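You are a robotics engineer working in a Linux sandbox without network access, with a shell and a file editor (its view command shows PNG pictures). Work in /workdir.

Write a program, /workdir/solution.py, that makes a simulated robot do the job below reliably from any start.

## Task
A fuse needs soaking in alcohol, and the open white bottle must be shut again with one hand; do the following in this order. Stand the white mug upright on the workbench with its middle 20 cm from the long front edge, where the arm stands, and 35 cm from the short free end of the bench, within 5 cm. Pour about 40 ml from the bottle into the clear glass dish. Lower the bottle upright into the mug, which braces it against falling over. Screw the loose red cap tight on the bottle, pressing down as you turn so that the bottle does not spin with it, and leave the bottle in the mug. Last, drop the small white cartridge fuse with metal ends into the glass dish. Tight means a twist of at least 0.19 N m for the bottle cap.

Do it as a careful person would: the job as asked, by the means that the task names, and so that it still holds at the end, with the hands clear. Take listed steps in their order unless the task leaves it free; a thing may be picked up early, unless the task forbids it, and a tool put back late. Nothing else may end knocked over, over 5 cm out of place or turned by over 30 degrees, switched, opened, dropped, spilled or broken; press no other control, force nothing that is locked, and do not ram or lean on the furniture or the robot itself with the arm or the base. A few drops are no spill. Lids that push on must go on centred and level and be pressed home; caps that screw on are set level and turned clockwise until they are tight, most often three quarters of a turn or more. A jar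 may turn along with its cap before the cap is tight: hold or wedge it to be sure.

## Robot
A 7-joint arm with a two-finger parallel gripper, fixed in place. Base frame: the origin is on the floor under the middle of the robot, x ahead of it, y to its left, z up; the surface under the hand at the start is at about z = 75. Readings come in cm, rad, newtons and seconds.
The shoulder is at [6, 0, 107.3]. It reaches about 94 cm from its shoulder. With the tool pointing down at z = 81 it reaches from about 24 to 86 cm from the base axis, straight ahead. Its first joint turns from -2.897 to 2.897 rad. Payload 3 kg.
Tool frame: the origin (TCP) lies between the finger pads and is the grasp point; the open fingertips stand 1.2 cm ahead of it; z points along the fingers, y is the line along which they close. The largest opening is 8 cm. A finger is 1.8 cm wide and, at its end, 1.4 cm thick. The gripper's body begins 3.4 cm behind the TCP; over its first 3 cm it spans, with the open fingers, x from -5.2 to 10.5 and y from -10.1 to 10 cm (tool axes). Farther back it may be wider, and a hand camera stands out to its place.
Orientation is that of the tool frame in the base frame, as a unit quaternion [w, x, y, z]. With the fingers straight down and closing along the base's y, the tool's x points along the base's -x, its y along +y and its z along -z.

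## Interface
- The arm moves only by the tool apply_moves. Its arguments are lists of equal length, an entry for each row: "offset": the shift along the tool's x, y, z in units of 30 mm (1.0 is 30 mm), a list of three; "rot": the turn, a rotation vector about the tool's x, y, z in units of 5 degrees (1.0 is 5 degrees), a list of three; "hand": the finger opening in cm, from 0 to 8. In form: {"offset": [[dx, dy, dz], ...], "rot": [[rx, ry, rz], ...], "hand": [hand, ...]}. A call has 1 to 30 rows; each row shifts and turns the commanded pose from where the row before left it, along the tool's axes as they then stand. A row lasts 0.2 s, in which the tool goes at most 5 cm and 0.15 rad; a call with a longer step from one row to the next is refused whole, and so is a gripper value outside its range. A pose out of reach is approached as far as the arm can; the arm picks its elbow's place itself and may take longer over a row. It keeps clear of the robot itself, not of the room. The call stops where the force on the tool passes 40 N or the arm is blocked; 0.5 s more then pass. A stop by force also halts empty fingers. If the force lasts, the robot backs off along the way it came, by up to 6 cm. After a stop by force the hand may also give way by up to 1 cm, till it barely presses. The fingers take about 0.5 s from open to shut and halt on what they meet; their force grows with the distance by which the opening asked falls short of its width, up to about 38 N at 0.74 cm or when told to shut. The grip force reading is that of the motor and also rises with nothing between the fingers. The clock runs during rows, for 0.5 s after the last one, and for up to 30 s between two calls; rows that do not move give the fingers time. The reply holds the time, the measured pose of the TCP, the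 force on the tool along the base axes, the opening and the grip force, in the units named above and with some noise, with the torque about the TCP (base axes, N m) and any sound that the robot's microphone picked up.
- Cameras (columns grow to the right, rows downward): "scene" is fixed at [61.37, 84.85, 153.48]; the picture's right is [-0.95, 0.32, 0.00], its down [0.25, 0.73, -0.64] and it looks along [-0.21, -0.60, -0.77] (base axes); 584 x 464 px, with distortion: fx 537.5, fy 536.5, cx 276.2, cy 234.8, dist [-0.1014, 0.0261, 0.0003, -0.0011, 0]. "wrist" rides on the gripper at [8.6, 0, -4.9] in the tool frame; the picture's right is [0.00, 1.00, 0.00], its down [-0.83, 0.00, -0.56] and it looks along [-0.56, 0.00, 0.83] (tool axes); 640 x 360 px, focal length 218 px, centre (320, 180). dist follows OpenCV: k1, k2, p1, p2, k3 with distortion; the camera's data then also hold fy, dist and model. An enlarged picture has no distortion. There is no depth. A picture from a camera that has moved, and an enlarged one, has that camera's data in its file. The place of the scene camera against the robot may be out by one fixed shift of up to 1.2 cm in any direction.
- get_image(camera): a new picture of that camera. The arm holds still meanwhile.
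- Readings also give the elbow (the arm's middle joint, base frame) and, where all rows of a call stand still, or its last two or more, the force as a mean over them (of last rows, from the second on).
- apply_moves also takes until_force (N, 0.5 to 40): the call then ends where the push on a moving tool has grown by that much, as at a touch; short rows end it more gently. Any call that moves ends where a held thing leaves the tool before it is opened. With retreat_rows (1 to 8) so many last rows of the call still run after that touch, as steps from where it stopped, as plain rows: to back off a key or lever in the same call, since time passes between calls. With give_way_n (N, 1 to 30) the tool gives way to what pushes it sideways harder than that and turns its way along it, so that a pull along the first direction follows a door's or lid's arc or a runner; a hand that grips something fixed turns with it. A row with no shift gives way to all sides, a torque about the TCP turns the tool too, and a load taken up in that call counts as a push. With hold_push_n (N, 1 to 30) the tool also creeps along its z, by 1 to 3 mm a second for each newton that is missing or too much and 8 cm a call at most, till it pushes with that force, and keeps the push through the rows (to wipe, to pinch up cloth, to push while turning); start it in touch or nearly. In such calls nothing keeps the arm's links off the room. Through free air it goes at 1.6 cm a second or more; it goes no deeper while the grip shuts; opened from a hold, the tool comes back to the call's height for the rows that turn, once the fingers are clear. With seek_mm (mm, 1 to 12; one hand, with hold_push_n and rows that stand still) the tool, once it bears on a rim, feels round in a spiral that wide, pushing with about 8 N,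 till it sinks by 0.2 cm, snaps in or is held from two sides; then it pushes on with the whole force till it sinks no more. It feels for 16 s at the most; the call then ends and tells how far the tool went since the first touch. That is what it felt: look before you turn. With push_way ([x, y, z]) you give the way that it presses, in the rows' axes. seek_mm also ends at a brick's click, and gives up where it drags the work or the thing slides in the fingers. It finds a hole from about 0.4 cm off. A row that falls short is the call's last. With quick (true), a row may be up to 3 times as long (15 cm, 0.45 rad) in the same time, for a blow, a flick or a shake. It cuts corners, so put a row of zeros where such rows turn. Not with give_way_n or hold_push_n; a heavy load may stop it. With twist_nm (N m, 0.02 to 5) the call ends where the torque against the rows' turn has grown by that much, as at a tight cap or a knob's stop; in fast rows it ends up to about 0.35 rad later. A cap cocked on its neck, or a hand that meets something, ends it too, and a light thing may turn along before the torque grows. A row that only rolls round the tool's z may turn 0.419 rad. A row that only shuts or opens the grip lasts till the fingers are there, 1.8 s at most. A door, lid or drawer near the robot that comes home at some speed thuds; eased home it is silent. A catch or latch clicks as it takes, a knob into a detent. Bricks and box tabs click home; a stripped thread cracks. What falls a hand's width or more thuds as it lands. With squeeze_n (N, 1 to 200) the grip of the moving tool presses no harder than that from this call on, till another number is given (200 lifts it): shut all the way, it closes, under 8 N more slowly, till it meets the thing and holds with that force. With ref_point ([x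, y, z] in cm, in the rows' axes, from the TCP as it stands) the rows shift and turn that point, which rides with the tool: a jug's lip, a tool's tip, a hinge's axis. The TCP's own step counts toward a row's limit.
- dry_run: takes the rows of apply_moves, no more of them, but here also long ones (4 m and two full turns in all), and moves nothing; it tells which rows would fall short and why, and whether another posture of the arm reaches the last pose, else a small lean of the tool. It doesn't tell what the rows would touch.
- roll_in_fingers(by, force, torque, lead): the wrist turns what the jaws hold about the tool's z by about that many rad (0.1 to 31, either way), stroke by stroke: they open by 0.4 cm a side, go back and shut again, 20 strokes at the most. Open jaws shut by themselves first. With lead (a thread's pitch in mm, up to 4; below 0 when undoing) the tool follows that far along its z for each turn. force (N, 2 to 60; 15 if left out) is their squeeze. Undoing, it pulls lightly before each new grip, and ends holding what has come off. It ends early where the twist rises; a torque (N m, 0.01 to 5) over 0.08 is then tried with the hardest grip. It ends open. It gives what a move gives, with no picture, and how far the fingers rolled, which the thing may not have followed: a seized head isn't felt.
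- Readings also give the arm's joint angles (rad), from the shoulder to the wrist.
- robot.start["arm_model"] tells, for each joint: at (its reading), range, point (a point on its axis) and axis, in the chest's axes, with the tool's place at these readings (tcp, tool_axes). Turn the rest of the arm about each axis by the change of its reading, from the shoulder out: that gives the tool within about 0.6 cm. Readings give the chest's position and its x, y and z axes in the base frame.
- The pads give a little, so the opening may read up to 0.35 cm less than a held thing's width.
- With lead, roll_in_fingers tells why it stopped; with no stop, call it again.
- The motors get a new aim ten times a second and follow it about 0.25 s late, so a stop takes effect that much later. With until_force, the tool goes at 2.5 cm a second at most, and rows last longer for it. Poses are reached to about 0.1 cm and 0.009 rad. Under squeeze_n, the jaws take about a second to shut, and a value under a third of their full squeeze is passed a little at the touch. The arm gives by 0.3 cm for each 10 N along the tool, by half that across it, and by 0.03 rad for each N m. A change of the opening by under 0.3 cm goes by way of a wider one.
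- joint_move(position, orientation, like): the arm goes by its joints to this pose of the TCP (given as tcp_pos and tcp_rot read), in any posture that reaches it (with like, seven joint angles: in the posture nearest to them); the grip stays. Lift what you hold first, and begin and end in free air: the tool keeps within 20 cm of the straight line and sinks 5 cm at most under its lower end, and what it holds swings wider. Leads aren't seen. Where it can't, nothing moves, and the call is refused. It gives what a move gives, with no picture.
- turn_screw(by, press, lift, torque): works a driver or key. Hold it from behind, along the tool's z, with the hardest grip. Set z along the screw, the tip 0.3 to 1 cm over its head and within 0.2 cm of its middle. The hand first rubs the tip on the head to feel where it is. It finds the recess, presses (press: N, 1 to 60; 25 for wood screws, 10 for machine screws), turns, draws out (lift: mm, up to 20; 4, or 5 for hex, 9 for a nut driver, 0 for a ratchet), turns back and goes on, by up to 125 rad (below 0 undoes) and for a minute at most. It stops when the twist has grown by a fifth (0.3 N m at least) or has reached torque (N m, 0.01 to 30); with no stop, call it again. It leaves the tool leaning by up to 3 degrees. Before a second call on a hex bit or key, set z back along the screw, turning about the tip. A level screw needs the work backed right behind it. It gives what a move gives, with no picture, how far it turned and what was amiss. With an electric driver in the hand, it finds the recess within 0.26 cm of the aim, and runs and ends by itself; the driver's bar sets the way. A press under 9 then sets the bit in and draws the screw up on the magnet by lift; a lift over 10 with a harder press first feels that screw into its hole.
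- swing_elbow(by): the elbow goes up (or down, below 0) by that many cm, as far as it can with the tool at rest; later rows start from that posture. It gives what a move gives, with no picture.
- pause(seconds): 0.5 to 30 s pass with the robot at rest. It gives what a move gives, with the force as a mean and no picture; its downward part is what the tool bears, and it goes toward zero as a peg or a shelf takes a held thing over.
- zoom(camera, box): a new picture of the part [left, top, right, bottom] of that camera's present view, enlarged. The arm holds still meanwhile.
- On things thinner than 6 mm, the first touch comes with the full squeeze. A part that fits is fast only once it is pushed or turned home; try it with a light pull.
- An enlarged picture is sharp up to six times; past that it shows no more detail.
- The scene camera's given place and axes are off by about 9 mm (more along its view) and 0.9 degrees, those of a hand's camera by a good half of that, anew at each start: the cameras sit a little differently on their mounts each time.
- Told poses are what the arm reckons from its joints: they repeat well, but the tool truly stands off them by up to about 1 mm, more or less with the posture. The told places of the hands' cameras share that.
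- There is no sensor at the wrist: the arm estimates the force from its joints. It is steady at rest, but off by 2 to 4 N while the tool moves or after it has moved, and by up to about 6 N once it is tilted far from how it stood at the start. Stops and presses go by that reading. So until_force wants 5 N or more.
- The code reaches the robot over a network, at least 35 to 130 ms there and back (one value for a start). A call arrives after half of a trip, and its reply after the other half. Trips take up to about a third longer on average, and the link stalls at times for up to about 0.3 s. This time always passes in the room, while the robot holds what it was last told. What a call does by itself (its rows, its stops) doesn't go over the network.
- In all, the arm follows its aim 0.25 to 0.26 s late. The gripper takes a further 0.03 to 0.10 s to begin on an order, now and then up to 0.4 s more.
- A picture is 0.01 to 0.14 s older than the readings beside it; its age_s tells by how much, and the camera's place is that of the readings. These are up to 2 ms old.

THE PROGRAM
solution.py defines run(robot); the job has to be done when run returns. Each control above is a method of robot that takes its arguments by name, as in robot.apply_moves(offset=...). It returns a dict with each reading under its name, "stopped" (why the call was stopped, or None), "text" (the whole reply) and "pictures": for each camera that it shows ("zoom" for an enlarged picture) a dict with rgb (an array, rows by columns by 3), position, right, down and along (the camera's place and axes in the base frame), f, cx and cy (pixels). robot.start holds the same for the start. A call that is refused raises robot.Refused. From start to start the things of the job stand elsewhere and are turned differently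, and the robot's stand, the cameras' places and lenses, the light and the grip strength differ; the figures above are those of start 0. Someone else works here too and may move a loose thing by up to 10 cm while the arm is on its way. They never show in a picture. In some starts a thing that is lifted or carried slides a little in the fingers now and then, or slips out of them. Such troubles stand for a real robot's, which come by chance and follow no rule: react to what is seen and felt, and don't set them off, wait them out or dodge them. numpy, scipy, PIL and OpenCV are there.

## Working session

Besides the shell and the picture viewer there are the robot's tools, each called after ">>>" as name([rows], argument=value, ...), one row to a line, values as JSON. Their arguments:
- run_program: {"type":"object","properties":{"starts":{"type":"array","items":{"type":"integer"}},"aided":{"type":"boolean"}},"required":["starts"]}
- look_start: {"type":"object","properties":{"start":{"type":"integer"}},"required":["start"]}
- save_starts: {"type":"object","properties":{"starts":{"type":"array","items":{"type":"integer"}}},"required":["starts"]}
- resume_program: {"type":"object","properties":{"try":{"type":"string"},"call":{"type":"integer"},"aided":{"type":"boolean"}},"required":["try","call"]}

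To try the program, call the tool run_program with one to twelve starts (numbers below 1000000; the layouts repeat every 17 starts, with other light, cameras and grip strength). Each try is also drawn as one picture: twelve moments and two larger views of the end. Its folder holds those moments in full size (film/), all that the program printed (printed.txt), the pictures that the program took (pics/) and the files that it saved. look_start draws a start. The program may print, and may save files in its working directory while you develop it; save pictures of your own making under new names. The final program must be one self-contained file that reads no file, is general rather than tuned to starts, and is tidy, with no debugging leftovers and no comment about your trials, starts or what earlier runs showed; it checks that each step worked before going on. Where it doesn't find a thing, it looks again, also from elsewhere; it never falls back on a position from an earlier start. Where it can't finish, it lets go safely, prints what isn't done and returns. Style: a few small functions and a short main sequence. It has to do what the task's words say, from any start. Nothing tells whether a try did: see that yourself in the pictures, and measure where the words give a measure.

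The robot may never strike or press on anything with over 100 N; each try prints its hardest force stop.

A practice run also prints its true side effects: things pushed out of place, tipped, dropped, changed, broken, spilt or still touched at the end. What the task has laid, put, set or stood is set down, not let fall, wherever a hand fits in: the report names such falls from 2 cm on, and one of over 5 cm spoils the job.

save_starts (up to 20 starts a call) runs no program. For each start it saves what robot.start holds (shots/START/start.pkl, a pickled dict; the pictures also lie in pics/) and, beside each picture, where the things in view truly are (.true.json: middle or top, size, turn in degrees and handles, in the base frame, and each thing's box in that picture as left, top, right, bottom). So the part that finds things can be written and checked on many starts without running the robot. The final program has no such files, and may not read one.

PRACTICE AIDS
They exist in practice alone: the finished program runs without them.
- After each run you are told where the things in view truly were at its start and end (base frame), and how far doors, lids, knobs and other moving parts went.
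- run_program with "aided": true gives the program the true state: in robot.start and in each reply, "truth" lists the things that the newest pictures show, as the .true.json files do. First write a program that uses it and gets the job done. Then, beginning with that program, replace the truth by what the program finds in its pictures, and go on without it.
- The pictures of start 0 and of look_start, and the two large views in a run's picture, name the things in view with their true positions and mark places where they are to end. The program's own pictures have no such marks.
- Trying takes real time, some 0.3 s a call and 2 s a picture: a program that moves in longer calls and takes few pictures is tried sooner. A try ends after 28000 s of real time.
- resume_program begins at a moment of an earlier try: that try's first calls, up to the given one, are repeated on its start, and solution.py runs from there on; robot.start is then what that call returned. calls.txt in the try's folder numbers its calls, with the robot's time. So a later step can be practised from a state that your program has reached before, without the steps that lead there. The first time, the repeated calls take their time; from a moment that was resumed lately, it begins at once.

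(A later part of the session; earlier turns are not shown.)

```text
                                                                                                                                                                                                                                                                                                                                                                                                                                                                                                                                                                                                                                                                                                                                                                                                                                                                                                                                                                                                                                                                                                                                                                                                                                                                                                                                                                                                                                                                                                                                                                                                                                                                                                                                                                                                                                                                                                                                                                                                                                                                                                                                                                                                                                                                                                                                                                                                                           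                                                                                                                                                                       .

start 8: the program ran to its end; ended at 256 s after 206 calls; force stops 0; side effects: none; picture: runs/013_start8/film.png
truly, at the start (base frame, cm): mug middle [58.4, 19.8, 79.7], turned -121.0 degrees; workbench top top [80.6, 45.3, 75.0], turned -135.0 degrees; alcohol bottle middle [43.8, 48.4, 80.9], turned 175.0 degrees; glass dish middle [55.7, 43.4, 76.6], turned 55.0 degrees; cartridge fuse middle [31.8, 48.8, 75.3], turned -135.0 degrees
truly, at the end (base frame, cm): mug middle [28.2, 65.8, 79.7], turned -115.0 degrees; workbench top top [80.6, 45.3, 75.0], turned -135.0 degrees; alcohol bottle middle [29.0, 67.3, 81.6], turned 138.0 degrees; glass dish middle [55.7, 43.4, 76.6], turned 55.0 degrees; solder wire dispenser middle [64.5, 46.6, 75.8], turned 47.0 degrees; sensor board middle [70.7, 52.3, 75.6], turned -51.0 degrees; controller board middle [61.5, 61.5, 75.8], turned -38.0 degrees; fume extractor switch middle [82.4, 59.4, 88.3], turned to -12.0 degrees (shut -12.0, open 12.0); soldering iron middle [86.0, 52.2, 79.4], turned -45.0 degrees; extractor rotor middle [81.2, 64.2, 81.5], turned to 0.0 degrees (shut 0.0, open 360.0); fume extractor middle [81.7, 64.7, 82.4], turned -45.0 degrees; bottle cap middle [29.0, 67.3, 87.1], turned 124.0 degrees; soldering iron cord middle [85.5, 37.7, 75.7]; antistatic brush middle [60.9, 76.5, 75.6], turned -127.0 degrees; cross screwdriver middle [49.8, 76.0, 76.5], turned -130.0 degrees; soldering iron stand middle [88.0, 54.1, 77.9], turned -135.0 degrees
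truly, parts that move: fume extractor switch turns from -12 (shut) to 12 (open) degrees: -12 at the start, -12 to -12 on the way, -12 at the end; temperature knob turns from 0 (shut) to 240 (open) degrees: 0 at the start, 0 to 0 on the way, 0 at the end; extractor rotor turns from 0 (shut) to 360 (open) degrees: 0 at the start, 0 to 0 on the way, 0 at the end
                                                                                                                                                                                                                                                                                                                                                                                                                                                                                                                                                                                                                                                                                                                                                                                                                                                                                                                                                                                                                                                                                                                                                                                                                                                                                                                                                                                                                                                                                                                                                                                                                                                                                                                                                                                                                                                                                                                                                                                                                                                                                                                     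                                                                                                                                                                                                                                                                                                                                                                                                                                                                             .

start 9: the program ran to its end; ended at 250 s after 196 calls; force stops 0; side effects: none; picture: runs/013_start9/film.png
truly, at the start (base frame, cm): mug middle [72.7, 22.2, 79.7], turned 131.0 degrees; workbench top top [87.7, 38.2, 75.0], turned -135.0 degrees; alcohol bottle middle [58.5, 48.7, 80.9], turned 82.0 degrees; glass dish middle [46.7, 37.9, 76.6], turned 124.0 degrees; cartridge fuse middle [38.9, 41.7, 75.3], turned -135.0 degrees
truly, at the end (base frame, cm): mug middle [34.9, 61.6, 79.7], turned 130.0 degrees; workbench top top [87.7, 38.2, 75.0], turned -135.0 degrees; alcohol bottle middle [36.2, 60.1, 81.6], turned 44.0 degrees; glass dish middle [46.7, 37.9, 76.6], turned 124.0 degrees; bottle cap middle [36.2, 60.1, 87.1], turned 95.0 degrees; solder wire dispenser middle [71.6, 39.5, 75.8], turned 47.0 degrees; controller board middle [68.6, 54.5, 75.8], turned -38.0 degrees; sensor board middle [77.8, 45.3, 75.6], turned -51.0 degrees; cross screwdriver middle [56.9, 69.0, 76.5], turned -130.0 degrees; antistatic brush middle [68.0, 69.5, 75.6], turned -127.0 degrees
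truly, parts that move: fume extractor switch turns from -12 (shut) to 12 (open) degrees: -12 at the start, -12 to -12 on the way, -12 at the end; extractor rotor turns from 0 (shut) to 360 (open) degrees: 0 at the start, 0 to 0 on the way, 0 at the end
                                                                                                                                                                                                                                                                                                                                                                                                                                                                                                                                                                                                                                                                                                                                                                                                                                                                                                                                                                                                                                                                                                                                                                                                                                                                                                                                                                                                                                                                                                                                                                                                                                                                                                                                                                                                                                                                                                                                                                                                                                                                                                                                                                                                                                  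                                                                                                                                                                                                                                                                                                                                                                .

start 13: the program ran to its end; ended at 247 s after 204 calls; force stops 0; side effects: none; picture: runs/013_start13/film.png
truly, at the start (base frame, cm): mug middle [63.8, 27.6, 79.7], turned 106.0 degrees; workbench top top [84.1, 48.8, 75.0], turned -135.0 degrees; alcohol bottle middle [50.4, 50.4, 80.9], turned -26.0 degrees; glass dish middle [58.0, 43.9, 76.6], turned -135.0 degrees; cartridge fuse middle [35.3, 52.3, 75.3], turned -135.0 degrees
truly, at the end (base frame, cm): mug middle [32.2, 72.6, 79.7], turned 107.0 degrees; workbench top top [84.1, 48.8, 75.0], turned -135.0 degrees; alcohol bottle middle [32.9, 70.6, 81.6], turned -65.0 degrees; glass dish middle [58.0, 43.9, 76.6], turned -135.0 degrees; solder wire dispenser middle [68.1, 50.1, 75.8], turned 47.0 degrees; sensor board middle [74.2, 55.9, 75.6], turned -51.0 degrees; controller board middle [65.0, 65.1, 75.8], turned -38.0 degrees; soldering iron middle [89.6, 55.7, 79.4], turned -45.0 degrees; bottle cap middle [32.9, 70.6, 87.1], turned 121.0 degrees; soldering iron cord middle [89.0, 41.3, 75.7]; extractor rotor middle [84.7, 67.8, 81.5], turned to 0.0 degrees (shut 0.0, open 360.0); fume extractor middle [85.2, 68.3, 82.4], turned -45.0 degrees; antistatic brush middle [64.5, 80.1, 75.6], turned -127.0 degrees; soldering iron stand middle [91.6, 57.6, 77.9], turned -135.0 degrees; cross screwdriver middle [53.4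, 79.6, 76.5], turned -130.0 degrees
truly, parts that move: fume extractor switch turns from -12 (shut) to 12 (open) degrees: -12 at the start, -12 to -12 on the way, -12 at the end; extractor rotor turns from 0 (shut) to 360 (open) degrees: 0 at the start, 0 to 0 on the way, 0 at the end
                                                                                                                                                                                                                                                                                                                                                                                                                                                                                                                                                                                                                                                                                                                                                                                                                                                                                                                                                                                                                                                                                                                                                                                                                                                                                                                                                                                                                                                                                                                                                                                                                                                                                                                                                                                                                                                                                                                                                                                                                                                                                                                                                                                             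                                                                                                                                                                                                                                                                                                                                                                                                     .

start 14: the program ran to its end; ended at 246 s after 196 calls; force stops 0; side effects: none; picture: runs/013_start14/film.png
truly, at the start (base frame, cm): mug middle [56.4, 16.1, 79.7], turned -66.0 degrees; workbench top top [80.6, 38.2, 75.0], turned -135.0 degrees; alcohol bottle middle [45.9, 43.1, 80.9], turned -47.0 degrees; glass dish middle [59.8, 31.8, 76.6], turned -80.0 degrees; cartridge fuse middle [31.8, 41.7, 75.3], turned -135.0 degrees
truly, at the end (base frame, cm): mug middle [29.5, 58.7, 79.7], turned -68.0 degrees; workbench top top [80.6, 38.2, 75.0], turned -135.0 degrees; alcohol bottle middle [29.0, 60.4, 81.6], turned -81.0 degrees; glass dish middle [59.8, 31.8, 76.6], turned -80.0 degrees; solder wire dispenser middle [64.6, 39.5, 75.8], turned 47.0 degrees; sensor board middle [70.7, 45.3, 75.6], turned -51.0 degrees; fume extractor switch middle [82.4, 52.3, 88.3], turned to -12.0 degrees (shut -12.0, open 12.0); controller board middle [61.5, 54.5, 75.8], turned -38.0 degrees; soldering iron middle [86.0, 45.1, 79.4], turned -45.0 degrees; soldering iron cord middle [85.5, 30.7, 75.7]; extractor rotor middle [81.2, 57.2, 81.5], turned to 0.0 degrees (shut 0.0, open 360.0); fume extractor middle [81.7, 57.6, 82.4], turned -45.0 degrees; soldering iron stand middle [88.0, 47.0, 77.9], turned -135.0 degrees; bottle cap middle [29.0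, 60.4, 87.1], turned 128.0 degrees; antistatic brush middle [60.9, 69.5, 75.6], turned -127.0 degrees
truly, parts that move: fume extractor switch turns from -12 (shut) to 12 (open) degrees: -12 at the start, -12 to -12 on the way, -12 at the end; extractor rotor turns from 0 (shut) to 360 (open) degrees: 0 at the start, 0 to 0 on the way, 0 at the end
                                                                                                                                                                                                                                                                                                                                                                                                                                                                                                                                                                                                                                                                                                                                                                                                                                                                                                                                                                                                                                                                                                                                                                                                                                                                                                                                                                                                                                                                                                                                                                                                                                                                                                                                                                                                                                                                                                                                                                                                                                                                                                                           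                                                                                                                                                                                                                                                                                                                                                                                                                                                                       .
```

```bash
cd /workdir; ls; ls dev runs; cat dev/collect.py
```

```text
dev
pics
runs
sheet.py
shots
solution.py
start0
dev:
arm2.py
base.py
collect.py
feas.py
kin.py
lib.py
log.py
mont.py
ov.py
show.py
util.py

runs:
002_start1
003_start0
004_start0
005_start0
006_start0
007_start0
008_start0
009_start0
010_start12
010_start2
011_start12
012_start12
013_start1
013_start13
013_start14
013_start3
013_start4
013_start5
013_start6
013_start7
013_start8
013_start9
import numpy as np, cv2
from scipy.spatial.transform import Rotation as Rot
TABLE=75.; UP=np.array([0,0,1.]); CAM=np.array([8.6,0,-4.9])
SHAPE={'mug':(3.9,9.5),'bottle':(2.8,11.8),'dish':(4.1,3.2),'cap':(1.65,1.5),'fuse':(1.6,.6)}
def wrap(a): return (a+np.pi)%(2*np.pi)-np.pi
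def unit(a): return np.array([np.cos(a),np.sin(a),0.])
def az(p): return np.arctan2(p[1],p[0])
def at(p,h): return np.array([p[0],p[1],TABLE+h])
def facing(yaw,lean=0.): return (Rot.from_euler('z',yaw)*Rot.from_euler('y',np.pi+lean)).as_matrix()
def wrist_yaw(p,yaw): return az(p)+.8+wrap(yaw-az(p)-.8)
class Arm:
    def __init__(s,robot):
        s.robot=robot; s.hand=8.; s.T={}; s.note(robot.start)
    def see(s,rep):
        for t in rep.get('truth',[]): s.T[t['name']]=t
        return rep
    def note(s,rep,tag=''):
        s.last=s.see(rep); s.p=np.array(rep['tcp_pos'],float); s.R=Rot.from_quat(np.roll(rep['tcp_rot'],-1)).as_matrix()
        s.yaw=wrist_yaw(s.p,np.arctan2(-s.R[0,1],s.R[1,1])); s.lean=np.arctan2(-s.R[:,2]@unit(s.yaw),-s.R[2,2])
        extra=[l[:150] for l in rep['text'].split('\n') if l.split(':')[0] not in ('t','tcp_pos','tcp_rot','force','mean force','wrist_torque','finger_gap','grasp_force','joint angles','elbow','chest position','chest axes','stops so far',"joints allow a turn about the tool's z of")]
        print(' ',*[rep.get(k) for k in ('t','tcp_pos','force','wrist_torque','finger_gap','grasp_force','joint angles')],extra or '',{k[:9]:(*t['centre'],t['yaw'],t['tilt']) for k,t in s.T.items() if k in NAMES.values()})
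        return rep
    def rows(s,off,rot,**kw):
        return s.note(s.robot.apply_moves(offset=np.asarray(off,float).tolist(),rot=np.asarray(rot,float).tolist(),hand=[s.hand]*len(off),**kw))
    def follow(s,poses,**kw):
        for i in range(0,len(poses),30):
            p,R=s.p,s.R; off=[];rot=[]
            for q,Q in poses[i:i+30]:
                off.append(R.T@(q-p)/3); rot.append(Rot.from_matrix(R.T@Q).as_rotvec(degrees=True)/5); p,R=q,Q
            if s.rows(off,rot,**kw)['stopped']: return False
        return True
    def move(s,p,yaw=None,lean=None,step=3.,**kw):
        yaw=s.yaw if yaw is None else wrist_yaw(p,yaw); lean=s.lean if lean is None else lean
        n=int(max(np.linalg.norm(p-s.p)/step,np.hypot(yaw-s.yaw,lean-s.lean)/.13))+1
        return s.follow([(s.p+(p-s.p)*k,facing(s.yaw+(yaw-s.yaw)*k,s.lean+(lean-s.lean)*k)) for k in np.arange(1,n+1)/n],**kw)
    def still(s,n=1,**kw): return s.rows(np.zeros((n,3)),np.zeros((n,3)),**kw)
    def grip(s,hand,**kw):
        s.hand=hand; return s.still(**kw)['finger_gap']
    def travel(s,p,yaw,lean=0.):
        if s.p[2]<TABLE+22: s.move(at(s.p,23))
        like=[az(p),.4,0,1.8,0,1.,az(p)-wrist_yaw(p,yaw)]
        s.note(s.robot.joint_move(position=list(map(float,p)),orientation=np.roll(Rot.from_matrix(facing(yaw,lean)).as_quat(),1).tolist(),like=like))
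    def pic(s,tag):
        rep=s.see(s.robot.get_image(camera='wrist')); s.last_pic=rep['pictures']['wrist']; s.keep(tag,s.last_pic); return s.last_pic
    def zoom(s,tag,P,half):
        pic=s.last_pic; d=P-pic['position']; z=d@pic['along']; u=320+pic['f']*d@pic['right']/z; v=180+pic['f']*d@pic['down']/z
        h=np.clip(half*pic['f']/z,30,180); w=h*16/9; u=np.clip(u,w,640-w); v=np.clip(v,h,360-h)
        s.keep(tag,s.robot.zoom(camera='wrist',box=[float(x) for x in (u-w,v-h,u+w,v+h)])['pictures']['zoom'])
    def keep(s,tag,pic):
        import copy
        SAVE.append(dict(tag=tag,pic=pic,p=s.p,R=s.R,gap=s.last['finger_gap'],T=copy.deepcopy(s.T)))
SAVE=[]
NAMES={'mug':'mug','bottle':'alcohol bottle','dish':'glass dish','cap':'bottle cap','fuse':'cartridge fuse'}
def pos(a,n):
    t=a.T.get(NAMES[n])
    if t is None:
        w=a.T['workbench top']; f=unit(np.radians(w['yaw'])); u=np.array([f[1],-f[0],0]); return at(np.array(a.T['cartridge fuse']['centre'])-17*u,0)
    p=at(t['centre'],0)
    return p-1.9*unit(np.radians(t['yaw'])) if n=='mug' else p
def box(x,y,z): return np.stack(np.meshgrid(*[np.linspace(l,h,int((h-l)/1.2)+2) for l,h in (x,y,z)]),-1).reshape(-1,3)
BODY=np.vstack([box((-3.2,3.2),(-10.3,10.3),(-10,-3.4)),box((-5.2,11),(-2.8,2.8),(-10,-3.4)),box((-5,5),(-5,5),(-26,-10))])
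def clearance(p,R,opening,obs):
    P=np.vstack([BODY]+[box((-1,1),(opening/2,opening/2+2),(-3.4,1.2))*[1,k,1] for k in (-1,1)])@R.T+p
    return min(np.maximum(np.hypot(*(P-c)[:,:2].T)-r,P[:,2]-c[2]-h).min() for c,r,h in obs)
def obstacles(a,*skip):
    o=[(pos(a,n),*SHAPE[n]) for n in SHAPE if n not in skip]
    if 'mug' not in skip: o.append((pos(a,'mug')+5.7*unit(np.radians(a.T['mug']['yaw'])),2.,8.7))
    return o
def top_yaw(a,p,opening,yaws,*skip):
    obs=obstacles(a,*skip)
    return max(yaws,key=lambda y:min(clearance(p,facing(y),opening,obs),2.5)-.3*abs(wrap(y-az(p)-.4)))
def hover(a,n,pose,final=None):
    for k in range(4):
        c=pos(a,n); p,yaw,lean=pose(c)
        if k==0: a.travel(at(p,max(25,p[2]-TABLE)),yaw)
        else: a.move(at(a.p,max(20,a.p[2]-TABLE)))
        a.move(at(p,a.p[2]-TABLE),yaw,lean); a.move(p); a.pic('hover_'+n); a.zoom('hoverz_'+n,at(pos(a,n),SHAPE[n][1]),SHAPE[n][0]+1.5)
        if np.linalg.norm(pos(a,n)-c)<.7:
            if final is None: return pos(a,n)
            c=pos(a,n); p0=a.p.copy(); g=final(c)
            for f in (.33,.66,1):
                a.move(p0+(g-p0)*f,step=1,until_force=10); a.pic('near%.1f_'%f+n)
                if np.linalg.norm(pos(a,n)-c)>.7: break
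            else: return c
            print('AT',f); a.move(p0)
        print('MOVED',n,c,pos(a,n))
def place_mug(a,goal):
    def pose(m):
        h=np.radians(a.T['mug']['yaw']); obs=obstacles(a,'mug')
        def score(s,k):
            y=s+k*np.pi/2; g=at(m+3.65*unit(s),7.8)
            return min(clearance(g,facing(y),3.5,obs),2)-2*max(0,np.cos(s-h)-.3)*3-.4*abs(wrap(y-az(m)-.6))-.3*max(0,np.hypot(*g[:2])-76)
        s,k=max(((s,k) for s in np.arange(0,6.28,.26) for k in (-1,1)),key=lambda x:score(*x))
        return at(m+3.65*unit(s),16),s+k*np.pi/2,0
    a.hand=3.5; m=hover(a,'mug',pose,lambda c:at(a.p,7.8)); a.grip(0,squeeze_n=200)
    off=m-at(a.p,0); a.move(at(a.p,7.8+4.5),step=1.5); a.pic('held_mug')
    b=pos(a,'bottle'); d=goal-m; d/=np.linalg.norm(d); n=np.cross(UP,d); lat=(b-m)@n
    if abs(lat)<12.5: a.move(at(a.p,7.8+13.5)); 
    a.move(at(goal-off,a.p[2]-TABLE),step=2.5); a.pic('held_mug2'); a.move(at(a.p,8.8),step=1.5); a.move(at(a.p,6.5),step=.3,until_force=6); a.grip(3.5); a.move(at(a.p,18)); a.pic('placed_mug')
def neck_carry(a,to,floor):
    a.hand=5
    b=hover(a,'bottle',lambda c:(at(c,18),top_yaw(a,at(c,11.5),5,az(c)+np.arange(-1.2,1.9,.3),'bottle'),0),lambda c:at(c,11.5))
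    a.grip(0,squeeze_n=200); a.move(at(b,11.5+(11 if floor else 4.5)),step=1.5); a.pic('held_neck')
    if floor: to=pos(a,'mug')
    a.move(at(to,a.p[2]-TABLE),step=2); a.pic('held_neck2')
    a.move(at(to,11.5+floor-.6),step=.45,until_force=6); a.grip(5); top=a.p[2]+.3; a.move(at(a.p,19)); a.pic('placed_bottle'); return top
LEAN=np.radians(62)
def side_heading(a,b):
    obs=obstacles(a,'bottle'); r=np.hypot(*b[:2]); best=(-9,0,0)
    for d in np.radians(np.arange(50,101 if r<70 else 86 if r<76 else 71,5)):
        A=az(b)-d; R=facing(A+np.pi,LEAN); c=min(clearance(at(b,6.2)-k*R[:,2],R,8,obs) for k in (0,3.5,7))
        best=max(best,(min(c,2)-abs(d-1.3),c,A))
    return best[1:]
def pour(a):
    b=pos(a,'bottle'); c,A=side_heading(a,b); print('SIDE',c,np.degrees(az(b)-A))
    if c<1:
        cand=[b+r*unit(t) for r in (4,8,12,16,20) for t in np.arange(0,6.28,.4)]
        w=a.T['workbench top']; f=unit(np.radians(w['yaw']))
        for q in cand:
            if 8<40-(q-np.array(w['top']))@f<26 and min(np.linalg.norm(q-o)-r for o,r,h in obstacles(a,'bottle'))>5.5 and side_heading(a,q)[0]>1.5: break
        else: print('NO STAGE'); return
        print('STAGE',q); neck_carry(a,q,0)
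    def pose(b):
        A=side_heading(a,b)[1]; return at(b-.3*unit(A),6.2)-7*facing(A+np.pi,LEAN)[:,2],A+np.pi,LEAN
    a.hand=8; b=hover(a,'bottle',pose,lambda c:at(c+.3*unit(a.yaw),6.2)); A0=a.yaw-np.pi; g=at(b-.3*unit(A0),6.2)
    a.grip(0,squeeze_n=200); a.pic('side_grip')
    lip=a.R.T@(at(b+1.2*unit(A0),11.8)-a.p)
    a.move(at(g,11),step=1.5); a.pic('side_lift')
    d=pos(a,'dish'); A=az(d)-np.radians(70)
    def pose(t):
        R=facing(A+np.pi,LEAN-t); L=at(d-(.8+max(0,.75-t)*10)*unit(A),max(2.4+11.8*np.cos(t)+1.6*np.sin(t),4.2+3.8*np.cos(t)+1.6*np.sin(t)))
        return L-R@lip,R
    a.move(at(pose(0)[0],11),A+np.pi,LEAN,step=2); a.pic('level0'); d=pos(a,'dish'); a.move(pose(0)[0]-2.5*unit(A)); a.pic('level0'); a.zoom('level0z',at(d,2),5); a.move(pose(0)[0])
    def tilt(t0,t1,step): return a.follow([pose(t) for t in np.radians(np.linspace(t0,t1,int(np.ceil(abs(t1-t0)/step))+1)[1:])])
    tilt(0,55,4); a.pic('tilt55'); t=55
    for t1 in (72,77):
        tilt(t,t1,1.5); a.note(a.robot.pause(seconds=3)); a.pic('tilt%d'%t1); t=t1
    def look(tag):
        a.move(a.p-2.5*unit(A)); a.still(5); a.pic(tag); a.zoom(tag+'z',at(d,2),5); a.move(pose(0)[0])
    tilt(t,55,3); tilt(55,0,4); look('level77'); tilt(0,75,4); tilt(75,81,1.5); a.note(a.robot.pause(seconds=4)); tilt(81,55,3); tilt(55,0,4); look('level81')
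    tilt(0,75,4); tilt(75,85,1.5); a.note(a.robot.pause(seconds=4)); a.pic('tilt85'); tilt(85,55,3); a.pic('back55'); tilt(55,0,4); look('level85')
    a.move(at(a.p,11)); a.move(at(g,11),A0+np.pi,LEAN,step=2); a.move(at(g,7.2),step=1); a.move(at(g,5.2),step=.25,until_force=6); a.grip(8); a.move(a.p-7*a.R[:,2]); a.pic('side_placed')
def cap(a,top):
    b=hover(a,'bottle',lambda c:(at(c,19),az(c)+.4,0))
    a.hand=5.2; c=hover(a,'cap',lambda c:(at(c,8.5),top_yaw(a,at(c,1.45),5.2,az(c)+np.arange(-1.5,3.2,.26),'cap'),0),lambda c:at(c,1.45))
    a.grip(0,squeeze_n=200); a.move(at(c,4),step=1); a.pic('held_cap'); a.move(at(c,19)); b=pos(a,'bottle')
    a.move(at(b,19),az(b)+3.3); a.pic('cap_over'); b=pos(a,'bottle'); a.move(at(b,top-TABLE+2.2)); a.move(at(b,top-TABLE-.3),step=.2,until_force=6); a.pic('cap_on')
    a.still(8,hold_push_n=30)
    for k in range(20):
        print('TURN',k); a.rows(np.zeros((5,3)),[[0,0,.6]]*5,hold_push_n=30)
    print('UNLOAD'); a.still(6,hold_push_n=2); a.grip(5.2); a.still(3); a.move(at(a.p,20)); a.pic('capped')
def fuse(a):
    a.hand=2.5; fy=np.radians(a.T['cartridge fuse']['yaw'])+np.pi/2
    f=hover(a,'fuse',lambda c:(at(c,8),top_yaw(a,at(c,1.3),2.5,[fy,fy+np.pi],'fuse'),0),lambda c:at(c,1.3))
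    a.grip(0,squeeze_n=15); a.move(at(f,6),step=1.5); a.pic('held_fuse'); d=pos(a,'dish')
    a.move(at(d,9)); a.pic('fuse_over'); d=pos(a,'dish'); a.move(at(d,3.2),step=1,until_force=10); a.grip(2.); a.move(at(d,10)); a.pic('fuse_in'); a.zoom('fuse_inz',at(d,2),5); a.move(at(d,25))
def run(robot):
    import pickle, traceback
    a=Arm(robot); a.keep('start',robot.start['pictures']['wrist'])
    try:
        for t in np.radians([-20,25,70]):
            a.travel(at(54*unit(t),40),t,np.radians(10)); a.pic('sweep')
        for n in SHAPE: a.zoom('sweepz_'+n,at(pos(a,n),SHAPE[n][1]),SHAPE[n][0]+2)
        w=a.T['workbench top']; f=unit(np.radians(w['yaw'])); goal=at(np.array(w['top'])+21*f+52*np.array([f[1],-f[0],0]),0)
        print('MUG'); place_mug(a,goal); print('POUR'); pour(a); print('LOWER'); top=neck_carry(a,pos(a,'mug'),.7); print('CAP'); cap(a,top); print('FUSE'); fuse(a)
    except Exception: print(traceback.format_exc()[-600:])
    pickle.dump(SAVE,open('data.pkl','wb')); print(' '*3000+'.')
```

```bash
cd /workdir; cat dev/log.py dev/show.py dev/mont.py dev/util.py dev/lib.py
```

```text
import sys,re,ast
# log.py RUN FROM TO name...
L=[l for l in open(sys.argv[1]+'/printed.txt') if l.strip()]
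on=False
for l in L:
    if l.startswith(sys.argv[2]): on=True
    elif on and l.startswith(sys.argv[3]): break
    if not on or l.startswith('TURN'): continue
    if l.startswith('  ') and "{'" in l:
        i=l.rindex("{'"); T=ast.literal_eval(l[i:]); h=l[:i]
        h=re.sub(r'\[(-?[\d.]+, ){6}(-?[\d.]+)\]',r'q7=\2',h)
        print(h.replace(', ',' ')[:170],*[' '.join(map(str,v)) for k,v in T.items() if any(k.startswith(n) for n in sys.argv[4:])],sep='|')
    else: print(l.rstrip()[:200])
import sys,pickle
from mont import mont
# show.py cols width tags(comma) runs...
ims=[]
for r in sys.argv[4:]:
    D=pickle.load(open(r+'/data.pkl','rb'))
    for t in sys.argv[3].split(','):
        x=[d for d in D if d['tag']==t]
        if x: ims.append(x[-1]['pic']['rgb'])
w=int(sys.argv[2]); mont(ims,'/workdir/pics/m.png',int(sys.argv[1]),w,w*9//16)
import sys, numpy as np
from PIL import Image, ImageDraw
def mont(files,out,cols=3,w=640,h=360):
    rows=(len(files)+cols-1)//cols
    M=Image.new('RGB',(cols*w,rows*h))
    for i,f in enumerate(files):
        im=Image.open(f).convert('RGB') if isinstance(f,str) else Image.fromarray(f)
        s=min(w/im.width,h/im.height); im=im.resize((int(im.width*s),int(im.height*s)),Image.LANCZOS)
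        if isinstance(f,str): ImageDraw.Draw(im).text((3,3),f.split('/')[-1],fill=(255,0,255))
        M.paste(im,((i%cols)*w,(i//cols)*h))
    M.save(out)
if __name__=='__main__':
    mont(sys.argv[4:],sys.argv[1],int(sys.argv[2]),int(sys.argv[3]),int(sys.argv[3])*9//16)
import json, numpy as np, cv2
from PIL import Image
from mont import mont
def load(f):
    p=json.load(open(f.replace('.png','.json'))); p={k:(np.array(v) if isinstance(v,list) else v) for k,v in p.items()}
    p['rgb']=np.array(Image.open(f).convert('RGB')); return p
import numpy as np, cv2, pickle
from scipy.spatial.transform import Rotation as Rot
UP=np.array([0,0,1.])
def rot_of(q): return Rot.from_quat([q[1],q[2],q[3],q[0]]).as_matrix()
def quat_of(R):
    q=Rot.from_matrix(R).as_quat(); return [q[3],q[0],q[1],q[2]]
def down(yaw,lean=0.):
    return (Rot.from_euler('z',yaw)*Rot.from_euler('y',np.pi+lean)).as_matrix()
class Arm:
    def __init__(s,robot):
        s.r=robot; s.hand=8.; s.take(robot.start)
    def take(s,rep):
        s.last=rep
        if 'tcp_pos' in rep:
            s.p=np.array(rep['tcp_pos'],float); s.R=rot_of(rep['tcp_rot'])
        return rep
    def rows(s,poses):
        p,R=s.p,s.R; off=[];rot=[]
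        for q,Q in poses:
            off.append((R.T@(q-p)/3).tolist()); rot.append((Rot.from_matrix(R.T@Q).as_rotvec()/np.radians(5)).tolist()); p,R=q,Q
        return off,rot
    def line(s,p,R=None,step=3.,turn=.12):
        R=s.R if R is None else R; p=np.array(p,float)
        w=Rot.from_matrix(s.R.T@R).as_rotvec()
        n=int(max(np.linalg.norm(p-s.p)/step,np.linalg.norm(w)/turn))+1
        return [(s.p+(p-s.p)*k/n,s.R@Rot.from_rotvec(w*k/n).as_matrix()) for k in range(1,n+1)]
    def follow(s,poses,hand=None,**kw):
        if hand is not None: s.hand=hand
        for i in range(0,len(poses),30):
            off,rot=s.rows(poses[i:i+30])
            rep=s.take(s.r.apply_moves(offset=off,rot=rot,hand=[s.hand]*len(off),**kw))
            if rep['stopped']: print('STOP',rep['stopped']); break
        return rep
    def go(s,p,R=None,step=3.,turn=.12,**kw):
        return s.follow(s.line(p,R,step,turn),**kw)
    def grip(s,hand,n=1,**kw):
        s.hand=hand
        return s.take(s.r.apply_moves(offset=[[0,0,0]]*n,rot=[[0,0,0]]*n,hand=[hand]*n,**kw))
def project(pic,P):
    d=np.asarray(P,float)-pic['position']
    z=d@pic['along']; x=d@pic['right']/z; y=d@pic['down']/z
    if 'dist' in pic:
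        k1,k2,p1,p2,k3=pic['dist']; r=x*x+y*y; g=1+k1*r+k2*r*r+k3*r**3
        x,y=x*g+2*p1*x*y+p2*(r+2*x*x),y*g+p1*(r+2*y*y)+2*p2*x*y
    return np.stack([pic['cx']+pic['f']*x,pic['cy']+pic.get('fy',pic['f'])*y],-1)
def truth(rep):
    return {t['name']:t for t in rep.get('truth',[])}
def zoom_at(a,pic,cam,P,half):
    u,v=project(pic,P); h,w=pic['rgb'].shape[:2]; hv=half*h/w
    u=np.clip(u,half,w-half); v=np.clip(v,hv,h-hv)
    return a.r.zoom(camera=cam,box=[float(u-half),float(v-hv),float(u+half),float(v+hv)])
class Kin:
    def __init__(s,start):
        m=start['arm_model']; s.at=np.array(m['at']); s.lo,s.hi=np.array(m['range']).T
        c=np.array(start['chest position']); s.pt=np.array(m['point'])+c; s.ax=np.array(m['axis']); s.ax/=np.linalg.norm(s.ax,axis=1)[:,None]
        s.tcp=np.array(m['tcp'])+c; s.R=Rot.from_matrix(np.array(m['tool_axes']).T).as_matrix()
    def fk(s,q):
        R=np.eye(3); t=np.zeros(3); P=[];A=[]
        for p,a,d in zip(s.pt,s.ax,q-s.at):
            P.append(R@p+t); A.append(R@a)
            R=R@cv2.Rodrigues(a*d)[0]; t=P[-1]-R@p
        return R@s.tcp+t,R@s.R,np.array(P),np.array(A)
    def ik(s,p,R,q,it=40,null=0.1):
        q=np.array(q,float); mid=(s.lo+s.hi)/2; half=(s.hi-s.lo)/2
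        for i in range(it):
            x,Q,P,A=s.fk(q); e=np.r_[(p-x)/30,cv2.Rodrigues(R@Q.T)[0].ravel()]
            if np.abs(e).max()<1e-3 and i>2: return q,True
            J=np.vstack([np.cross(A,x-P).T/30,A.T]); Ji=J.T@np.linalg.inv(J@J.T+1e-3*np.eye(6))
            dq=Ji@e-(np.eye(7)-Ji@J)@(null*((q-mid)/half)**5)
            q=np.clip(q+dq*min(1,.4/np.abs(dq).max()),s.lo,s.hi)
        return q,False
    def margin(s,q): return np.minimum(q-s.lo,s.hi-q).min()
```

```bash
cd /workdir; python3 dev/log.py runs/013_start1 LOWER CAP alco mug; grep -H -E "^(MOVED|AT|SIDE|STAGE|NO ST|Trace)" runs/013*/printed.txt | cut -c1-160; ls runs/013_start1
```

```text
LOWER
  137.5 [44.85 46.45 97.97] [0.2 -1.7 -0.4] [0.15 0.16 -0.04] 5.0 0.1 q7=-0.852  |29.0 61.8 79.7 91.0 0|50.1 42.7 80.9 176.0 0
  139.7 [50.16 42.76 100.04] [-1.0 0.6 0.9] [-0.08 -0.15 -0.06] 5.0 0.1 q7=-0.216  |29.0 61.8 79.7 91.0 0|50.1 42.7 80.9 176.0 0
  140.6 [50.06 42.65 100.01] [-0.7 0.7 0.8] [-0.03 -0.09 -0.05] 5.0 0.1 q7=-0.22  |29.0 61.8 79.7 91.0 0|50.1 42.7 80.9 176.0 0
  141.8 [50.09 42.69 92.93] [0.6 0.2 1.2] [-0.05 -0.08 0.1] 5.0 0.0 q7=-0.202  |29.0 61.8 79.7 91.0 0|50.1 42.7 80.9 176.0 0
  143.6 [50.13 42.67 90.82] [-1.0 0.4 1.8] [-0.08 -0.1 0.01] 5.0 0.0 q7=-0.204  |29.0 61.8 79.7 91.0 0|50.1 42.7 80.9 176.0 0
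  145.4 [50.1 42.68 88.7] [0.7 0.8 1.2] [-0.03 0.11 0.13] 5.0 0.2 q7=-0.201  |29.0 61.8 79.7 91.0 0|50.1 42.7 80.9 176.0 0
  147.1 [50.12 42.68 86.53] [-1.0 0.3 0.2] [-0.06 -0.13 0.03] 5.0 0.0 q7=-0.195  |29.0 61.8 79.7 91.0 0|50.1 42.7 80.9 176.0 0
  148.3 [50.12 42.68 86.55] [-1.0 -0.1 0.6] [-0.02 -0.15 0.03] 2.58 34.6 q7=-0.194  |29.0 61.8 79.7 91.0 0|50.1 42.7 80.9 177.0 0
  150.7 [50.01 42.73 96.57] [-0.5 -0.1 1.0] [0.06 0.01 -0.1] 0.0 25.5 q7=-0.208 ['stopped in row 8: the held thing left the tool; the commanded pose is now the measured o|29.0 61.8 79.7 91.0 0|49.9 42.4 80.9 178.0 0
  154.2 [29.08 59.85 96.47] [0.9 1.3 -1.5] [0.01 -0.09 -0.03] 0.0 25.7 q7=0.274  |29.0 61.8 79.7 91.0 0|49.9 42.4 80.9 178.0 0
  159.4 [29.08 59.86 86.54] [0.4 0.2 0.9] [0.03 0.06 -0.04] 0.0 24.6 q7=0.309  |29.0 61.8 79.7 91.0 0|49.9 42.4 80.9 178.0 0
  160.4 [29.05 59.88 86.57] [0.9 0.2 0.7] [0.07 0.07 -0.08] 5.04 0.0 q7=0.309  |29.0 61.8 79.7 91.0 0|49.9 42.4 80.9 178.0 0
  161.7 [29.06 59.86 94.03] [0.2 0.5 -0.6] [-0.07 -0.1 -0.2] 5.04 0.0 q7=0.284  |29.0 61.8 79.7 91.0 0|49.9 42.4 80.9 178.0 0
runs/013_start1/printed.txt:SIDE 1.7707710163234678 75.0
runs/013_start13/printed.txt:SIDE 2.345366952545888 75.0
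runs/013_start13/printed.txt:AT 0.33
runs/013_start13/printed.txt:MOVED fuse [35.3 52.3 75. ] [42.1 59.  75. ]
runs/013_start14/printed.txt:SIDE 1.4276483401247217 55.0
runs/013_start3/printed.txt:SIDE 1.7207414136963477 100.00000000000001
runs/013_start4/printed.txt:SIDE -1.490363254016048 70.0
runs/013_start4/printed.txt:STAGE [49.50452703 45.5498669  75.        ]
runs/013_start5/printed.txt:AT 0.33
runs/013_start5/printed.txt:MOVED mug [65.13155175 26.41416231 75.        ] [64.69943832 32.00260388 75.        ]
runs/013_start5/printed.txt:SIDE 1.7707710163234678 70.0
runs/013_start6/printed.txt:SIDE -2.369659794861434 85.0
runs/013_start6/printed.txt:STAGE [65.49999187  7.23068313 75.        ]
runs/013_start7/printed.txt:SIDE -0.3039849186035184 59.99999999999999
runs/013_start7/printed.txt:STAGE [46.4 49.6 75. ]
runs/013_start8/printed.txt:MOVED mug [59.37857234 21.42861787 75.        ] [62.96258195 20.8929124  75.        ]
runs/013_start8/printed.txt:MOVED mug [62.96258195 20.8929124  75.        ] [69.07279962 20.03573637 75.        ]
runs/013_start8/printed.txt:SIDE 2.139165551147091 55.0
runs/013_start9/printed.txt:SIDE 1.7707710163234678 70.0
calls.txt
data.pkl
film
film.png
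pics
printed.txt
solution.py
```

```bash
cd /workdir; grep -oh -E "\['[^]]*\]" runs/013*/printed.txt | sed -E 's/[0-9.]+/N/g' | sort | uniq -c | sort -rn | cut -c1-330 | head -30
```

```text
      1 ['stopped in row N: the held thing left the tool; the commanded pose is now the measured one']
```

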